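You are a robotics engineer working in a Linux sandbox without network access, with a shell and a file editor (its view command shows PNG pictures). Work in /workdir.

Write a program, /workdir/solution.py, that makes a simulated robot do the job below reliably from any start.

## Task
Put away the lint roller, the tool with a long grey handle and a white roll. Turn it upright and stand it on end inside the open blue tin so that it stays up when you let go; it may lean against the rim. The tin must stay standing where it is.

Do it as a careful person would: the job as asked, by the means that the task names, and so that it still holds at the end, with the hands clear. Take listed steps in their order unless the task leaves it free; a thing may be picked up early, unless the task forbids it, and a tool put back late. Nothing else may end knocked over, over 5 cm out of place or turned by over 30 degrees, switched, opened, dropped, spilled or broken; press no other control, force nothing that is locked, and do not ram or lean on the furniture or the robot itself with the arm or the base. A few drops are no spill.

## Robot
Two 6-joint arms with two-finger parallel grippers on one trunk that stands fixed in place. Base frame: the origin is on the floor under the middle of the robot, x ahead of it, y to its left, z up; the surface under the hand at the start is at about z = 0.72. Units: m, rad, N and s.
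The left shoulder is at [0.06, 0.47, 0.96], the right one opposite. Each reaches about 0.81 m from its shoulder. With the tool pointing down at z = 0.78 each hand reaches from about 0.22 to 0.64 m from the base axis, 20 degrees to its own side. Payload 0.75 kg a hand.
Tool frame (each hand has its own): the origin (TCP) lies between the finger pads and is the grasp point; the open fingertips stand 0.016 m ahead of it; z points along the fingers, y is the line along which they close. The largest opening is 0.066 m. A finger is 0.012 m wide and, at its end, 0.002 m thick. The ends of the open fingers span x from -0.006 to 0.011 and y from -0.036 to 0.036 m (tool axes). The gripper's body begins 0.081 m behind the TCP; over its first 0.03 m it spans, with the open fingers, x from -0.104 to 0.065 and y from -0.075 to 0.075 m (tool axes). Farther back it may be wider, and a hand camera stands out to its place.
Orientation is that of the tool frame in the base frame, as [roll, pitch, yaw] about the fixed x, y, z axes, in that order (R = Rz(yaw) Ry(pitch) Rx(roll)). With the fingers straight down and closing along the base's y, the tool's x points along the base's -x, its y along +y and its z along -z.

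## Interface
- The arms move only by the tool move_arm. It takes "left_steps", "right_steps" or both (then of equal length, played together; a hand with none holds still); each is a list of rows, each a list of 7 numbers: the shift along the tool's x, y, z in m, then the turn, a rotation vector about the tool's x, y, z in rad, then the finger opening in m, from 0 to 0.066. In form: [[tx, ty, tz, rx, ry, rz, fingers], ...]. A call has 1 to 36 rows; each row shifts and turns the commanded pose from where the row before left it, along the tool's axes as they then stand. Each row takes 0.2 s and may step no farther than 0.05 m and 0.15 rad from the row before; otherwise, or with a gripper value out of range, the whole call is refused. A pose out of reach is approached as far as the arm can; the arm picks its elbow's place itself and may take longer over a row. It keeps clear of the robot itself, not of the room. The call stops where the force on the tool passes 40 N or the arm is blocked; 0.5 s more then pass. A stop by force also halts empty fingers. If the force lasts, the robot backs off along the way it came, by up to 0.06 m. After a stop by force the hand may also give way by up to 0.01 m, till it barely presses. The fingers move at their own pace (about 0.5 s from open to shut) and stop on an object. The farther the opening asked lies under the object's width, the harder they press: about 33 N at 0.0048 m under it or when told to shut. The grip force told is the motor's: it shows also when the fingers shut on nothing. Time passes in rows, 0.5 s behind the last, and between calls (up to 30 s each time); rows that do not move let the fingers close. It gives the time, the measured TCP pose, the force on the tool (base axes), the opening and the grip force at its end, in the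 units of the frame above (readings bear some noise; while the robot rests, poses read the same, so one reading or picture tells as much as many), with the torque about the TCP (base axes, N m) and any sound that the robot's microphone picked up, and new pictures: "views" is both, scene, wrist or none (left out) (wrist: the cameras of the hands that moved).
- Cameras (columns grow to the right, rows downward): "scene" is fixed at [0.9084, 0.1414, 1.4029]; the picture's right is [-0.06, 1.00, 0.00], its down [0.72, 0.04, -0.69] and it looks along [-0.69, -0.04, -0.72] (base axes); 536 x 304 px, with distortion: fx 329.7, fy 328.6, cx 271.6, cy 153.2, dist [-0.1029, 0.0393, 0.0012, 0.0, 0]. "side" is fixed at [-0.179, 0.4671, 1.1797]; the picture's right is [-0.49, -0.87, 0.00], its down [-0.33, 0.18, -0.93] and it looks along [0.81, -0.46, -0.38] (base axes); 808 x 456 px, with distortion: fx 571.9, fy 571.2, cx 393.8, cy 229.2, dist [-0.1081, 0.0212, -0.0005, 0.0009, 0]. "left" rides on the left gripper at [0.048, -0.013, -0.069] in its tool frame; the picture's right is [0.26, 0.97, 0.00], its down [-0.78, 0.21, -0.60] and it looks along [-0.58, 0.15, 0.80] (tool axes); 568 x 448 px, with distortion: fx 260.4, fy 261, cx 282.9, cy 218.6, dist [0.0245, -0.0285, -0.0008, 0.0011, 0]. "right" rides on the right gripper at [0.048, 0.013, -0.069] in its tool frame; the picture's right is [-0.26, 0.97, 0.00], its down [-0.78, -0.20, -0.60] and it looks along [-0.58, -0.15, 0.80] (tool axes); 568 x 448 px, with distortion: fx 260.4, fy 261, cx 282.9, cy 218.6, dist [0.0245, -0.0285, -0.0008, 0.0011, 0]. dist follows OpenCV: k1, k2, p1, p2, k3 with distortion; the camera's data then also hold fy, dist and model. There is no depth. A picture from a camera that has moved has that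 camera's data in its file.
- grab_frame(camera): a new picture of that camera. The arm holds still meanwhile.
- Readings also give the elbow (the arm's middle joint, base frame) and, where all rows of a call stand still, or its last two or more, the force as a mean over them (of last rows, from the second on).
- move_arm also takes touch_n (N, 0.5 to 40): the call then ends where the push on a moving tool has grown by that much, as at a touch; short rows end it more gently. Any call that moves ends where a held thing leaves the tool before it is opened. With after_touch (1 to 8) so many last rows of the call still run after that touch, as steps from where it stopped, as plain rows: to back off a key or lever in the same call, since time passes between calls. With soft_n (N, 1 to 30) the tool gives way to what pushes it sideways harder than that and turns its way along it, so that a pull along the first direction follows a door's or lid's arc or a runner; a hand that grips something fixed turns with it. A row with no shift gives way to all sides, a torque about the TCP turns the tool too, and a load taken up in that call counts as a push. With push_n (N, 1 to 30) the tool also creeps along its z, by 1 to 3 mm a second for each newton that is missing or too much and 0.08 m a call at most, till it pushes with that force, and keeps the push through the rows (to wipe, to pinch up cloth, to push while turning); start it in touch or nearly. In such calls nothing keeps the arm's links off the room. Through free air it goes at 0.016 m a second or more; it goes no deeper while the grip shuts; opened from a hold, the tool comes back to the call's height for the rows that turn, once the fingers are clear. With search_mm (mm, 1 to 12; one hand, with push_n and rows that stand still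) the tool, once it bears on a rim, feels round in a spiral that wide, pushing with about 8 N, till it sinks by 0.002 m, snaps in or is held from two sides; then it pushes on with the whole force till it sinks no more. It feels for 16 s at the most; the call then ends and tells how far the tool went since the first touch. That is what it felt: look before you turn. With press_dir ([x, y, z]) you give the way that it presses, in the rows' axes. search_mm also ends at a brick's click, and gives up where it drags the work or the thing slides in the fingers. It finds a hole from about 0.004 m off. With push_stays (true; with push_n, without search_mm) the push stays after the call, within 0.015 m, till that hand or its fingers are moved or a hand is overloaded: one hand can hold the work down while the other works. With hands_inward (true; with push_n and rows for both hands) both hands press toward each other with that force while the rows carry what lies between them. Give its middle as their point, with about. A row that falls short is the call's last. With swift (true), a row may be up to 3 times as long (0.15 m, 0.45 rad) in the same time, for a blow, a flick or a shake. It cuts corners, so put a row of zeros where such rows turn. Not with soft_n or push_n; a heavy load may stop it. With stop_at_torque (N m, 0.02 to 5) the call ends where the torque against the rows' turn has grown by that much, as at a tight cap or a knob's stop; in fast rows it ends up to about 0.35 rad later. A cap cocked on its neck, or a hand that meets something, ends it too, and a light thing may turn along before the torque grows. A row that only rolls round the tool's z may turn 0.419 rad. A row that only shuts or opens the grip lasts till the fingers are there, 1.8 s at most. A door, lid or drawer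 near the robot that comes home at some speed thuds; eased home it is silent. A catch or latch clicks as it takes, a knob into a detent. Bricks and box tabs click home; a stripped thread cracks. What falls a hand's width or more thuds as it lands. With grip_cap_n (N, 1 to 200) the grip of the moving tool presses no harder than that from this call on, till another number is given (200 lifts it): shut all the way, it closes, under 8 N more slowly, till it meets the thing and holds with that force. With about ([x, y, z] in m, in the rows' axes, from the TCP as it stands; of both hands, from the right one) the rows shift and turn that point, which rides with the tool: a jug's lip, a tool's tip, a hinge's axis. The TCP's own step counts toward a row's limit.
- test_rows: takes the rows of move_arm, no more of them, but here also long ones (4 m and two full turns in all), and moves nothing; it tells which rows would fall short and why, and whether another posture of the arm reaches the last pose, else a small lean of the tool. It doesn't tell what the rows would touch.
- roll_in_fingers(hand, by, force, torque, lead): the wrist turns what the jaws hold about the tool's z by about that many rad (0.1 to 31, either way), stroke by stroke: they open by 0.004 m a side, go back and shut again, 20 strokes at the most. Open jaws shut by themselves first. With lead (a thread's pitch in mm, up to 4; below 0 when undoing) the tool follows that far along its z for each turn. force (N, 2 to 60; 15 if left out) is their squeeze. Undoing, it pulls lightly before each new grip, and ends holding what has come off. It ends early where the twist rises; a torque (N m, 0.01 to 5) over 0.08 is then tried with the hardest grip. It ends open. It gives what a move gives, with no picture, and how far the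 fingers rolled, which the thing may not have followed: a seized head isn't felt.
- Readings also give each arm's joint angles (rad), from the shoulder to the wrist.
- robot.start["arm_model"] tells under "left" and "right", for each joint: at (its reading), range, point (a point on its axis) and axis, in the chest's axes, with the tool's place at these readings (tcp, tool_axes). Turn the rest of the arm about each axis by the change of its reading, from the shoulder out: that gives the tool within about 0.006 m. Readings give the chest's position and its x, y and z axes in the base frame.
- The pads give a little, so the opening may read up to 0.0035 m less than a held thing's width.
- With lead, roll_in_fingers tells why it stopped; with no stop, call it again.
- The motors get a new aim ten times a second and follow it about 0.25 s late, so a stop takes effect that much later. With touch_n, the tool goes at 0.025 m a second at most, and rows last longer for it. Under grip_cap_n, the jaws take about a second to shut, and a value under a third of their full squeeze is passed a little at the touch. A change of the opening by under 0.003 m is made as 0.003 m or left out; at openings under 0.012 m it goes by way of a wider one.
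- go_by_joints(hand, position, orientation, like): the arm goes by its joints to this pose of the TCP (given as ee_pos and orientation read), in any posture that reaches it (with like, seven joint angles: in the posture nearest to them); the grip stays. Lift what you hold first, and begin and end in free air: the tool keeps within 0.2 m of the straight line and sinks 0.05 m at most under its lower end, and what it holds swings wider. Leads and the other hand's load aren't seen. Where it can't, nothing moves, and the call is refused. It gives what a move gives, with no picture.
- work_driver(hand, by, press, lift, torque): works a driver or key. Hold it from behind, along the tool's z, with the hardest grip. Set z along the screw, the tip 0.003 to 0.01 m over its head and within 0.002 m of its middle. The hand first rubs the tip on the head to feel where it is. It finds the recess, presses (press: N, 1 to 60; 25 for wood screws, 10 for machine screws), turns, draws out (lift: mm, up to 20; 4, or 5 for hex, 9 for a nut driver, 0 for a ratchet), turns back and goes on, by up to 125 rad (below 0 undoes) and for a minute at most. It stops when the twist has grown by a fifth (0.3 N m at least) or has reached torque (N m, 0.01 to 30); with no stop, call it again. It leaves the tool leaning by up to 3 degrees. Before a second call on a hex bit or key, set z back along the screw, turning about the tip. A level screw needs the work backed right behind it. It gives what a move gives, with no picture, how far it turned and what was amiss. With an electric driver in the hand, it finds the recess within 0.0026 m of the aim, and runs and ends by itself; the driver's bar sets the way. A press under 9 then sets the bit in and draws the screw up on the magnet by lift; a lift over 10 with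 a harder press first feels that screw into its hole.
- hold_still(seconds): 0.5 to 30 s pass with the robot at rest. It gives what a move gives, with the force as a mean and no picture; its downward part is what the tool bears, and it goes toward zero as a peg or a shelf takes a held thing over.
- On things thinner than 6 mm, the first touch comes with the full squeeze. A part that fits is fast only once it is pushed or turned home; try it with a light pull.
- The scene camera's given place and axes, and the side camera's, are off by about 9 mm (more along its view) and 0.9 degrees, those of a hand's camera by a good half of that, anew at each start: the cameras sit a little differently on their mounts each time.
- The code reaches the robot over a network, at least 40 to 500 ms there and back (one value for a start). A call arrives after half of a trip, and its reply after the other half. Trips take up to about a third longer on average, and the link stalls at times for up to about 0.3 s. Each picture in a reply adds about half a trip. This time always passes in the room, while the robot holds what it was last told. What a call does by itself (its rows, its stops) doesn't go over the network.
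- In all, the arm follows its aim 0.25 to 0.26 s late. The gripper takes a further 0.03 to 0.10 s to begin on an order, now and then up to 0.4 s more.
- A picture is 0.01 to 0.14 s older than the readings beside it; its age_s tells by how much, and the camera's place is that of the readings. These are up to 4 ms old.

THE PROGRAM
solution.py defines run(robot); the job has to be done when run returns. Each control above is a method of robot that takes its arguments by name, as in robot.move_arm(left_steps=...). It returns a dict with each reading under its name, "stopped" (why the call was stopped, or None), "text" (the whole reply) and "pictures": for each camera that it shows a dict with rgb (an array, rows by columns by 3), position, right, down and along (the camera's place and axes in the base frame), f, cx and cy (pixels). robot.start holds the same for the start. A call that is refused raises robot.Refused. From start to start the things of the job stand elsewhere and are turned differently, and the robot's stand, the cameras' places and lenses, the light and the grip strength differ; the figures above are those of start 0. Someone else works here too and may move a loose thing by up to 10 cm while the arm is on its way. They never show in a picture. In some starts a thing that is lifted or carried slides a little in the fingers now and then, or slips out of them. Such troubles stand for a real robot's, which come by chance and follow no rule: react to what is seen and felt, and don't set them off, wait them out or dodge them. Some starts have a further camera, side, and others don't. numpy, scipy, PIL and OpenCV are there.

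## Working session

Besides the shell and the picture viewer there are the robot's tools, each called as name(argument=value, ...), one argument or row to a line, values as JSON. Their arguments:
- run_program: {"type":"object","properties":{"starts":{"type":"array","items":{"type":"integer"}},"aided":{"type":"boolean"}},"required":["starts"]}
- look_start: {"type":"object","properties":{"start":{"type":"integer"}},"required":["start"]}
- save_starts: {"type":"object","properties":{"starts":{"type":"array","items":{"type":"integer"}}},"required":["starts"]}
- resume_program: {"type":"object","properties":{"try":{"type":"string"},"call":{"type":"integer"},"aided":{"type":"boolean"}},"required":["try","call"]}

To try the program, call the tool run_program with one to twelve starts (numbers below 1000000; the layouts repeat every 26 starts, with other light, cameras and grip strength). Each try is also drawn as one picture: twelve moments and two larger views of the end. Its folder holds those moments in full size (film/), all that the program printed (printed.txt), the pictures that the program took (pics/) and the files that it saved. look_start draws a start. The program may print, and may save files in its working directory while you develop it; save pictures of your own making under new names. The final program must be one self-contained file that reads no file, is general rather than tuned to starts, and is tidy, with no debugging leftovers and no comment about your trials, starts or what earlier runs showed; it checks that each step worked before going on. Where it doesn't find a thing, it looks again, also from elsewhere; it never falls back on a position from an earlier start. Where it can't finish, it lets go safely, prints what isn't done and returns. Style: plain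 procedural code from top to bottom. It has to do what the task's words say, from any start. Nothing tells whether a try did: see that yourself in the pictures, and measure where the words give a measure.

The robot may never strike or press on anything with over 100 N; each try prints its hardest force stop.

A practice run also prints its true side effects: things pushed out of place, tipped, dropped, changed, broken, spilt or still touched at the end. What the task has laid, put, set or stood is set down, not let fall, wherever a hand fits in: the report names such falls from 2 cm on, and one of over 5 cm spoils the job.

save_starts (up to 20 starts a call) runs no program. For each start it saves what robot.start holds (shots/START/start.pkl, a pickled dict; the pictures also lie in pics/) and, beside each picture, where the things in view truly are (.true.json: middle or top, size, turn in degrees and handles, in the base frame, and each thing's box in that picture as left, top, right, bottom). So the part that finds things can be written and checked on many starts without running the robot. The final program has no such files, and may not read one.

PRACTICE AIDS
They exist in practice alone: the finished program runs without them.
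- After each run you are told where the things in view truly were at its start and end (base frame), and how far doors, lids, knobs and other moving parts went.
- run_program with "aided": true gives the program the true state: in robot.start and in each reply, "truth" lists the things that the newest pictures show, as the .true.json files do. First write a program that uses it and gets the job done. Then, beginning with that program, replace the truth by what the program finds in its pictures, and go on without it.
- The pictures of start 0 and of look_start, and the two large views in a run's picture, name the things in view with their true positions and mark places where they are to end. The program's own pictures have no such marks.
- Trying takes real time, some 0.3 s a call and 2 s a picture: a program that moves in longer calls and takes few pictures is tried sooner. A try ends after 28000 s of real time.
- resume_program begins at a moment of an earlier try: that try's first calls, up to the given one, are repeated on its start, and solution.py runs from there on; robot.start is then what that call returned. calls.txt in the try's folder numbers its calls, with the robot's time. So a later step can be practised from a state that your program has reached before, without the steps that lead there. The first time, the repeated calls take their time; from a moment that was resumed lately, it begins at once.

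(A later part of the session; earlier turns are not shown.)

run_program(
  starts=[128,129,70001,70003,70005,70008,70010,70012,70015,70018,70021,70024],
)

```text
start 128: the program ran to its end; ended at 149 s after 107 calls; force stops 0; side effects: none; picture: runs/042_start128/film.png
truly, at the start (base frame, m): lint roller middle [0.529, 0.142, 0.746], turned -43.0 degrees; pegs tin middle [0.45, -0.067, 0.775], turned 66.0 degrees; hand vacuum power button middle [0.633, -0.435, 0.872], slid to -0.0 (shut 0.0, open 0.002); hand vacuum middle [0.634, -0.354, 0.796], turned -90.0 degrees; radio tuning knob middle [0.589, 0.356, 0.776], turned to 0.0 degrees (shut 0.0, open 270.0)
truly, at the end (base frame, m): lint roller middle [0.452, -0.069, 0.832], turned 128.0 degrees; tin pegs top [0.45, -0.067, 0.724], turned 66.0 degrees
truly, parts that move: hand vacuum power button slides from 0 (shut) to 2 (open) mm: -0 at the start, -0 to -0 on the way, -0 at the end; radio tuning knob turns from 0 (shut) to 270 (open) degrees: 0 at the start, 0 to 0 on the way, 0 at the end; radio volume knob turns from 0 (shut) to 270 (open) degrees: 0 at the start, 0 to 0 on the way, 0 at the end
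The lint roller stands in the tin.

start 129: the program ran to its end; ended at 161 s after 111 calls; force stops 0; side effects: none; picture: runs/042_start129/film.png
truly, at the start (base frame, m): lint roller middle [0.454, 0.245, 0.746], turned -117.0 degrees; tin pegs top [0.458, -0.1, 0.724], turned -86.0 degrees; pegs tin middle [0.458, -0.1, 0.775], turned -86.0 degrees; radio tuning knob middle [0.409, 0.408, 0.776], turned to 0.0 degrees (shut 0.0, open 270.0); radio volume knob middle [0.404, 0.454, 0.776], turned to 0.0 degrees (shut 0.0, open 270.0); radio middle [0.449, 0.512, 0.816], turned -84.0 degrees; hand vacuum middle [0.704, -0.314, 0.796], turned -84.0 degrees; hand vacuum power button middle [0.713, -0.394, 0.872], slid to -0.0 (shut 0.0, open 0.002)
truly, at the end (base frame, m): lint roller middle [0.455, -0.102, 0.832], turned 36.0 degrees; tin pegs top [0.458, -0.1, 0.724], turned -86.0 degrees; radio tuning knob middle [0.409, 0.408, 0.776], turned to 0.0 degrees (shut 0.0, open 270.0); radio volume knob middle [0.404, 0.454, 0.776], turned to 0.0 degrees (shut 0.0, open 270.0); radio middle [0.449, 0.512, 0.816], turned -84.0 degrees
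truly, parts that move: radio tuning knob turns from 0 (shut) to 270 (open) degrees: 0 at the start, 0 to 0 on the way, 0 at the end; radio volume knob turns from 0 (shut) to 270 (open) degrees: 0 at the start, 0 to 0 on the way, 0 at the end; hand vacuum power button slides from 0 (shut) to 2 (open) mm: -0 at the start, -0 to -0 on the way, -0 at the end
The lint roller stands in the tin.

start 70001: the program ran to its end; ended at 129 s after 75 calls; force stops 0; side effects: none; picture: runs/042_start70001/film.png
truly, at the start (base frame, m): lint roller middle [0.482, 0.274, 0.746], turned 134.0 degrees; tin pegs top [0.533, -0.079, 0.724], turned 89.0 degrees; pegs tin middle [0.533, -0.079, 0.775], turned 89.0 degrees; radio tuning knob middle [0.595, 0.439, 0.776], turned to 0.0 degrees (shut 0.0, open 270.0); radio volume knob middle [0.599, 0.486, 0.776], turned to 0.0 degrees (shut 0.0, open 270.0)
truly, at the end (base frame, m): lint roller middle [0.534, -0.078, 0.832], turned 127.0 degrees; hand vacuum power button middle [0.563, -0.441, 0.872], slid to -0.0 (shut 0.0, open 0.002)
truly, parts that move: radio tuning knob turns from 0 (shut) to 270 (open) degrees: 0 at the start, 0 to 0 on the way, 0 at the end; radio volume knob turns from 0 (shut) to 270 (open) degrees: 0 at the start, 0 to 0 on the way, 0 at the end; hand vacuum power button slides from 0 (shut) to 2 (open) mm: -0 at the start, -0 to -0 on the way, -0 at the end
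The lint roller stands in the tin.

start 70003: the program ran to its end; ended at 143 s after 87 calls; force stops 0; side effects: none; picture: runs/042_start70003/film.png
truly, at the start (base frame, m): lint roller middle [0.508, 0.169, 0.746], turned -29.0 degrees; tin pegs top [0.505, -0.081, 0.724], turned 28.0 degrees; pegs tin middle [0.505, -0.081, 0.775], turned 28.0 degrees; radio tuning knob middle [0.632, 0.367, 0.776], turned to 0.0 degrees (shut 0.0, open 270.0); radio volume knob middle [0.634, 0.414, 0.776], turned to 0.0 degrees (shut 0.0, open 270.0)
truly, at the end (base frame, m): lint roller middle [0.507, -0.08, 0.832], turned 123.0 degrees; tin pegs top [0.505, -0.081, 0.724], turned 28.0 degrees
truly, parts that move: radio tuning knob turns from 0 (shut) to 270 (open) degrees: 0 at the start, 0 to 0 on the way, 0 at the end; radio volume knob turns from 0 (shut) to 270 (open) degrees: 0 at the start, 0 to 0 on the way, 0 at the end; hand vacuum power button slides from 0 (shut) to 2 (open) mm: -0 at the start, -0 to -0 on the way, -0 at the end
The roller is not where it was; looking for it again.
The lint roller stands in the tin.

start 70005: the program ran to its end; ended at 100 s after 71 calls; force stops 0; side effects: none; picture: runs/042_start70005/film.png
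truly, at the start (base frame, m): lint roller middle [0.503, 0.148, 0.746], turned 15.0 degrees; radio tuning knob middle [0.457, 0.428, 0.776], turned to 0.0 degrees (shut 0.0, open 270.0); pegs tin middle [0.54, -0.041, 0.775], turned -168.0 degrees; radio volume knob middle [0.46, 0.475, 0.776], turned to 0.0 degrees (shut 0.0, open 270.0); radio middle [0.516, 0.523, 0.816], turned -95.0 degrees; hand vacuum power button middle [0.601, -0.416, 0.872], slid to -0.0 (shut 0.0, open 0.002)
truly, at the end (base frame, m): lint roller middle [0.544, -0.043, 0.832], turned 127.0 degrees
truly, parts that move: radio tuning knob turns from 0 (shut) to 270 (open) degrees: 0 at the start, 0 to 0 on the way, 0 at the end; radio volume knob turns from 0 (shut) to 270 (open) degrees: 0 at the start, 0 to 0 on the way, 0 at the end; hand vacuum power button slides from 0 (shut) to 2 (open) mm: -0 at the start, -0 to -0 on the way, -0 at the end
The lint roller stands in the tin.

start 70008: the program ran to its end; ended at 121 s after 72 calls; force stops 0; side effects: none; picture: runs/042_start70008/film.png
truly, at the start (base frame, m): lint roller middle [0.547, 0.13, 0.746], turned -34.0 degrees; tin pegs top [0.432, -0.022, 0.724], turned 101.0 degrees; pegs tin middle [0.432, -0.022, 0.775], turned 101.0 degrees; hand vacuum middle [0.597, -0.36, 0.796], turned -96.0 degrees; radio tuning knob middle [0.559, 0.398, 0.776], turned to 0.0 degrees (shut 0.0, open 270.0)
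truly, at the end (base frame, m): lint roller middle [0.434, -0.022, 0.832], turned 121.0 degrees; tin pegs top [0.432, -0.022, 0.724], turned 101.0 degrees
truly, parts that move: radio tuning knob turns from 0 (shut) to 270 (open) degrees: 0 at the start, 0 to 0 on the way, 0 at the end; radio volume knob turns from 0 (shut) to 270 (open) degrees: 0 at the start, 0 to 0 on the way, 0 at the end; hand vacuum power button slides from 0 (shut) to 2 (open) mm: -0 at the start, -0 to -0 on the way, -0 at the end
The lint roller stands in the tin.

start 70010: the program ran to its end; ended at 133 s after 85 calls; force stops 0; side effects: none; picture: runs/042_start70010/film.png
truly, at the start (base frame, m): lint roller middle [0.39, 0.203, 0.746], turned 48.0 degrees; tin pegs top [0.402, -0.044, 0.724], turned -48.0 degrees; pegs tin middle [0.402, -0.044, 0.775], turned -48.0 degrees; radio tuning knob middle [0.345, 0.417, 0.776], turned to 0.0 degrees (shut 0.0, open 270.0); radio volume knob middle [0.342, 0.464, 0.776], turned to 0.0 degrees (shut 0.0, open 270.0); radio middle [0.389, 0.519, 0.816], turned -86.0 degrees
truly, at the end (base frame, m): lint roller middle [0.404, -0.047, 0.832], turned 36.0 degrees; tin pegs top [0.402, -0.044, 0.724], turned -48.0 degrees; radio tuning knob middle [0.345, 0.417, 0.776], turned to 0.0 degrees (shut 0.0, open 270.0); radio volume knob middle [0.342, 0.464, 0.776], turned to 0.0 degrees (shut 0.0, open 270.0); radio middle [0.389, 0.519, 0.816], turned -86.0 degrees
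truly, parts that move: radio tuning knob turns from 0 (shut) to 270 (open) degrees: 0 at the start, 0 to 0 on the way, 0 at the end; radio volume knob turns from 0 (shut) to 270 (open) degrees: 0 at the start, 0 to 0 on the way, 0 at the end; hand vacuum power button slides from 0 (shut) to 2 (open) mm: -0 at the start, -0 to -0 on the way, -0 at the end
The roller is not where it was; looking for it again.
The lint roller stands in the tin.

start 70012: the program ran to its end; ended at 102 s after 71 calls; force stops 0; side effects: none; picture: runs/042_start70012/film.png
truly, at the start (base frame, m): lint roller middle [0.476, 0.235, 0.746], turned -17.0 degrees; pegs tin middle [0.526, -0.012, 0.775], turned -48.0 degrees; hand vacuum power button middle [0.628, -0.352, 0.872], slid to -0.0 (shut 0.0, open 0.002); radio tuning knob middle [0.353, 0.456, 0.776], turned to 0.0 degrees (shut 0.0, open 270.0); hand vacuum middle [0.62, -0.272, 0.796], turned -85.0 degrees; radio volume knob middle [0.348, 0.503, 0.776], turned to 0.0 degrees (shut 0.0, open 270.0); radio middle [0.395, 0.56, 0.816], turned -85.0 degrees
truly, at the end (base frame, m): lint roller middle [0.529, -0.013, 0.832], turned 131.0 degrees; radio tuning knob middle [0.353, 0.456, 0.776], turned to 0.0 degrees (shut 0.0, open 270.0); radio volume knob middle [0.348, 0.503, 0.776], turned to 0.0 degrees (shut 0.0, open 270.0); radio middle [0.395, 0.56, 0.816], turned -85.0 degrees
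truly, parts that move: hand vacuum power button slides from 0 (shut) to 2 (open) mm: -0 at the start, -0 to -0 on the way, -0 at the end; radio tuning knob turns from 0 (shut) to 270 (open) degrees: 0 at the start, 0 to 0 on the way, 0 at the end; radio volume knob turns from 0 (shut) to 270 (open) degrees: 0 at the start, 0 to 0 on the way, 0 at the end
The lint roller stands in the tin.

start 70015: the program ran to its end; ended at 120 s after 85 calls; force stops 0; side effects: none; picture: runs/042_start70015/film.png
truly, at the start (base frame, m): lint roller middle [0.419, 0.063, 0.746], turned -99.0 degrees; pegs tin middle [0.553, 0.011, 0.775], turned -28.0 degrees; radio tuning knob middle [0.454, 0.39, 0.776], turned to 0.0 degrees (shut 0.0, open 270.0); radio volume knob middle [0.456, 0.437, 0.776], turned to 0.0 degrees (shut 0.0, open 270.0); hand vacuum power button middle [0.608, -0.448, 0.872], slid to -0.0 (shut 0.0, open 0.002)
truly, at the end (base frame, m): lint roller middle [0.551, 0.009, 0.832], turned 138.0 degrees; radio tuning knob middle [0.454, 0.39, 0.776], turned to 0.0 degrees (shut 0.0, open 270.0)
truly, parts that move: radio tuning knob turns from 0 (shut) to 270 (open) degrees: 0 at the start, 0 to 0 on the way, 0 at the end; radio volume knob turns from 0 (shut) to 270 (open) degrees: 0 at the start, 0 to 0 on the way, 0 at the end; hand vacuum power button slides from 0 (shut) to 2 (open) mm: -0 at the start, -0 to -0 on the way, -0 at the end
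The roller is not where it was; looking for it again.
The lint roller stands in the tin.

start 70018: the program ran to its end; ended at 98 s after 70 calls; force stops 0; side effects: none; picture: runs/042_start70018/film.png
truly, at the start (base frame, m): lint roller middle [0.454, 0.186, 0.746], turned -178.0 degrees; tin pegs top [0.563, 0.044, 0.724], turned 173.0 degrees; radio tuning knob middle [0.466, 0.442, 0.776], turned to 0.0 degrees (shut 0.0, open 270.0); radio volume knob middle [0.461, 0.489, 0.776], turned to 0.0 degrees (shut 0.0, open 270.0); radio middle [0.507, 0.546, 0.816], turned -84.0 degrees; pegs tin middle [0.563, 0.044, 0.775], turned 173.0 degrees
truly, at the end (base frame, m): lint roller middle [0.562, 0.043, 0.832], turned 150.0 degrees
truly, parts that move: radio tuning knob turns from 0 (shut) to 270 (open) degrees: 0 at the start, 0 to 0 on the way, 0 at the end; radio volume knob turns from 0 (shut) to 270 (open) degrees: 0 at the start, 0 to 0 on the way, 0 at the end; hand vacuum power button slides from 0 (shut) to 2 (open) mm: -0 at the start, -0 to -0 on the way, -0 at the end
The lint roller stands in the tin.

start 70021: the program ran to its end; ended at 198 s after 137 calls; force stops 0; side effects: none; picture: runs/042_start70021/film.png
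truly, at the start (base frame, m): lint roller middle [0.561, 0.057, 0.746], turned 4.0 degrees; tin pegs top [0.392, -0.046, 0.724], turned 83.0 degrees; radio tuning knob middle [0.436, 0.341, 0.776], turned to 0.0 degrees (shut 0.0, open 270.0); pegs tin middle [0.392, -0.046, 0.775], turned 83.0 degrees; radio volume knob middle [0.435, 0.388, 0.776], turned to 0.0 degrees (shut 0.0, open 270.0); radio middle [0.485, 0.441, 0.816], turned -88.0 degrees
truly, at the end (base frame, m): lint roller middle [0.394, -0.046, 0.832], turned -48.0 degrees; tin pegs top [0.392, -0.046, 0.724], turned 83.0 degrees; radio volume knob middle [0.435, 0.388, 0.776], turned to 0.0 degrees (shut 0.0, open 270.0); radio tuning knob middle [0.436, 0.341, 0.776], turned to 0.0 degrees (shut 0.0, open 270.0); radio middle [0.485, 0.441, 0.816], turned -88.0 degrees
truly, parts that move: radio tuning knob turns from 0 (shut) to 270 (open) degrees: 0 at the start, 0 to 0 on the way, 0 at the end; radio volume knob turns from 0 (shut) to 270 (open) degrees: 0 at the start, 0 to 0 on the way, 0 at the end; hand vacuum power button slides from 0 (shut) to 2 (open) mm: -0 at the start, -0 to -0 on the way, -0 at the end
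The roller is not where it was; looking for it again.
The lint roller stands in the tin.

start 70024: the program ran to its end; ended at 135 s after 76 calls; force stops 0; side effects: none; picture: runs/042_start70024/film.png
truly, at the start (base frame, m): lint roller middle [0.49, 0.184, 0.746], turned 167.0 degrees; tin pegs top [0.545, 0.008, 0.724], turned 85.0 degrees; radio volume knob middle [0.586, 0.394, 0.776], turned to 0.0 degrees (shut 0.0, open 270.0); radio tuning knob middle [0.582, 0.348, 0.776], turned to 0.0 degrees (shut 0.0, open 270.0); radio middle [0.641, 0.442, 0.816], turned -94.0 degrees; pegs tin middle [0.545, 0.008, 0.775], turned 85.0 degrees
truly, at the end (base frame, m): lint roller middle [0.545, 0.007, 0.832], turned 136.0 degrees; tin pegs top [0.545, 0.008, 0.724], turned 85.0 degrees
truly, parts that move: radio volume knob turns from 0 (shut) to 270 (open) degrees: 0 at the start, 0 to 0 on the way, 0 at the end; radio tuning knob turns from 0 (shut) to 270 (open) degrees: 0 at the start, 0 to 0 on the way, 0 at the end; hand vacuum power button slides from 0 (shut) to 2 (open) mm: -0 at the start, -0 to -0 on the way, -0 at the end
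The lint roller stands in the tin.
```

```bash
cd /workdir && python dev/story.py runs/042_start{128,129,70003,70010,70015,70021} runs/039_start{117,122} | cut -c1-200
python - <<'EOF'
from PIL import Image, ImageDraw
import glob
ds=sorted(glob.glob('/workdir/runs/038_*')+glob.glob('/workdir/runs/039_*')+glob.glob('/workdir/runs/042_*'))
W,H=320,182
M=Image.new('RGB',(6*W,6*H))
for i,d in enumerate(ds):
    im=Image.open(sorted(glob.glob(d+'/film/11_*'))[0]).convert('RGB'); w,h=im.size
    im=im.crop((int(w*.25),int(h*.35),int(w*.85),int(h*.95))).resize((W,H)); ImageDraw.Draw(im).text((3,3),d.split('start')[1],fill='yellow')
    M.paste(im,(i%6*W,i//6*H))
M.save('/workdir/dev/ends_final.png'); print(len(ds))
EOF
```

```text
== runs/042_start128
   
   005 survey tin [ 0.442 -0.068] roller [0.523 0.139] -42
   013_l 020_l 025_l 034_r 
   046 survey tin [ 0.442 -0.068] roller [0.528 0.136] -47
   055_l 061_l 066_l 075_r 085_r 090_r 095_r 100_r 105_r 
   117 survey tin [ 0.447 -0.068] roller not lying 
== runs/042_start129
   
   005 survey tin [ 0.46  -0.099] roller [0.454 0.244] -117
   013_l 020_l 025_l 034_r 
   044 survey tin [ 0.459 -0.099] roller [0.445 0.261] -128
   052_l 059_l 064_l 073_r 080_r 088_r 093_r 098_r 103_r 108_r 
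   122 survey tin [ 0.46  -0.098] roller not lying 
== runs/042_start70003
   
   005 survey tin [ 0.504 -0.09 ] roller [0.511 0.161] -29
   014_l 
   024 survey tin [ 0.503 -0.091] roller [0.573 0.189] -34
   032_l 039_l 044_l 053_r 064_r 069_r 074_r 079_r 084_r 
   096 survey tin [ 0.506 -0.086] roller not lying 
== runs/042_start70010
   
   005 survey tin [ 0.399 -0.045] roller [0.39  0.207] 48
   013_l 
   022 survey tin [ 0.399 -0.045] roller [0.422 0.125] 55
   030_l 037_l 042_l 051_r 061_r 066_r 071_r 078_r 083_r 
   095 survey tin [ 0.402 -0.038] roller not lying 
== runs/042_start70015
   
   005 survey tin [0.558 0.01 ] roller [0.422 0.057] -100
   013_l 
   022 survey tin [0.557 0.01 ] roller [0.474 0.112] -101
   030_l 037_l 042_l 051_r 061_r 066_r 071_r 076_r 081_r 
   093 survey tin [0.554 0.015] roller not lying 
== runs/042_start70021
   
   005 survey tin [ 0.386 -0.051] roller [0.558 0.052] 4
   013_l 
   022 survey tin [ 0.384 -0.05 ] roller [ 0.572 -0.018] 12
   030_r 037_r 042_r 054_l 063_l 068_l 
   083 survey tin [ 0.385 -0.046] roller [ 0.448 -0.138] 49
   091_r 097_r 102_r 111_l 121_l 126_l 131_l 136_l 141_l 
   152 survey tin [ 0.383 -0.053] roller not lying 
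== runs/039_start117
   
   005 survey tin [ 0.536 -0.044] roller [0.502 0.146] 15
   013_l 
   022 survey tin [ 0.536 -0.044] roller [0.571 0.188] 13
   030_l 037_l 042_l 051_r 061_r 066_r 071_r 076_r 081_r 
   093 survey tin [ 0.538 -0.047] roller not lying 
== runs/039_start122
   
   005 survey tin [ 0.404 -0.042] roller [0.394 0.206] 49
   013_l 
   022 survey tin [ 0.403 -0.043] roller [0.419 0.137] 59
   030_l 037_l 042_l 052_r 062_r 067_r 074_r 079_r 085_r 
   097 survey tin [ 0.406 -0.05 ] roller not lying 
36
```

View /workdir/dev/ends_final.png

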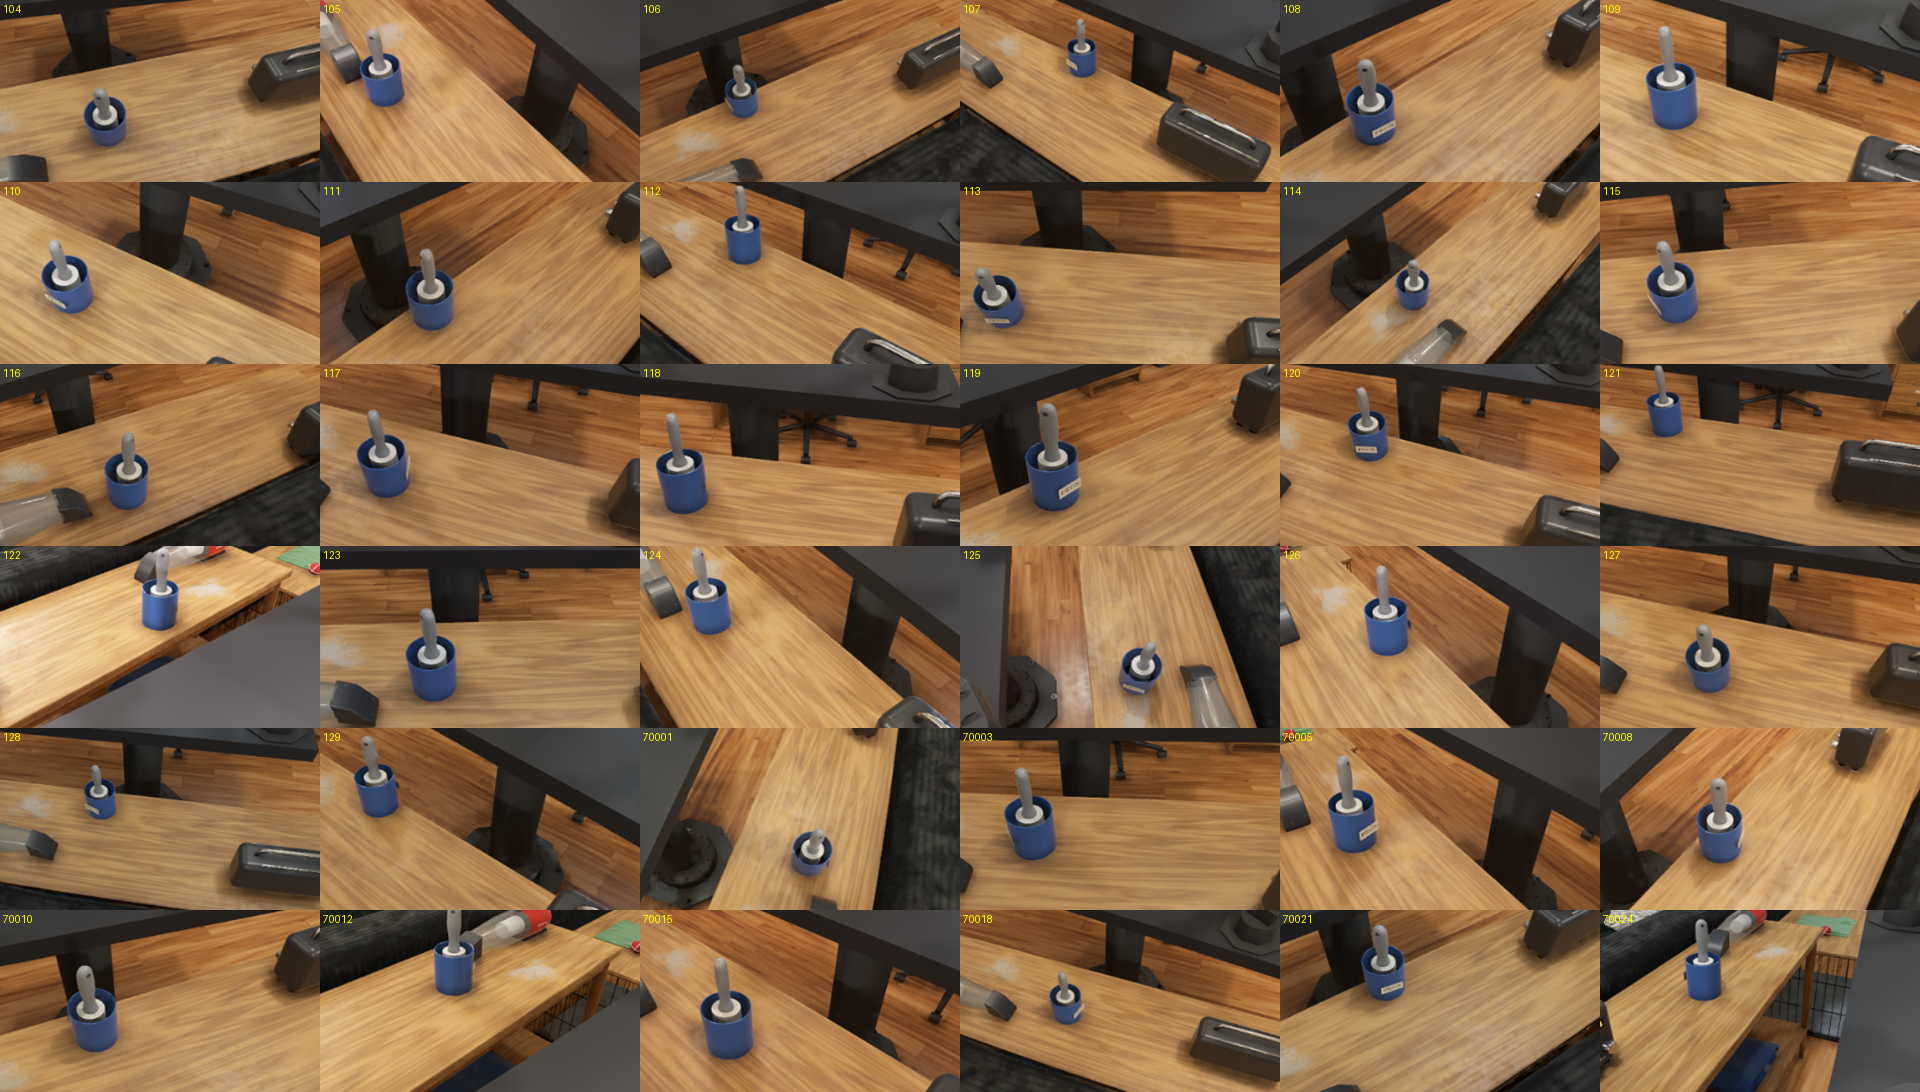

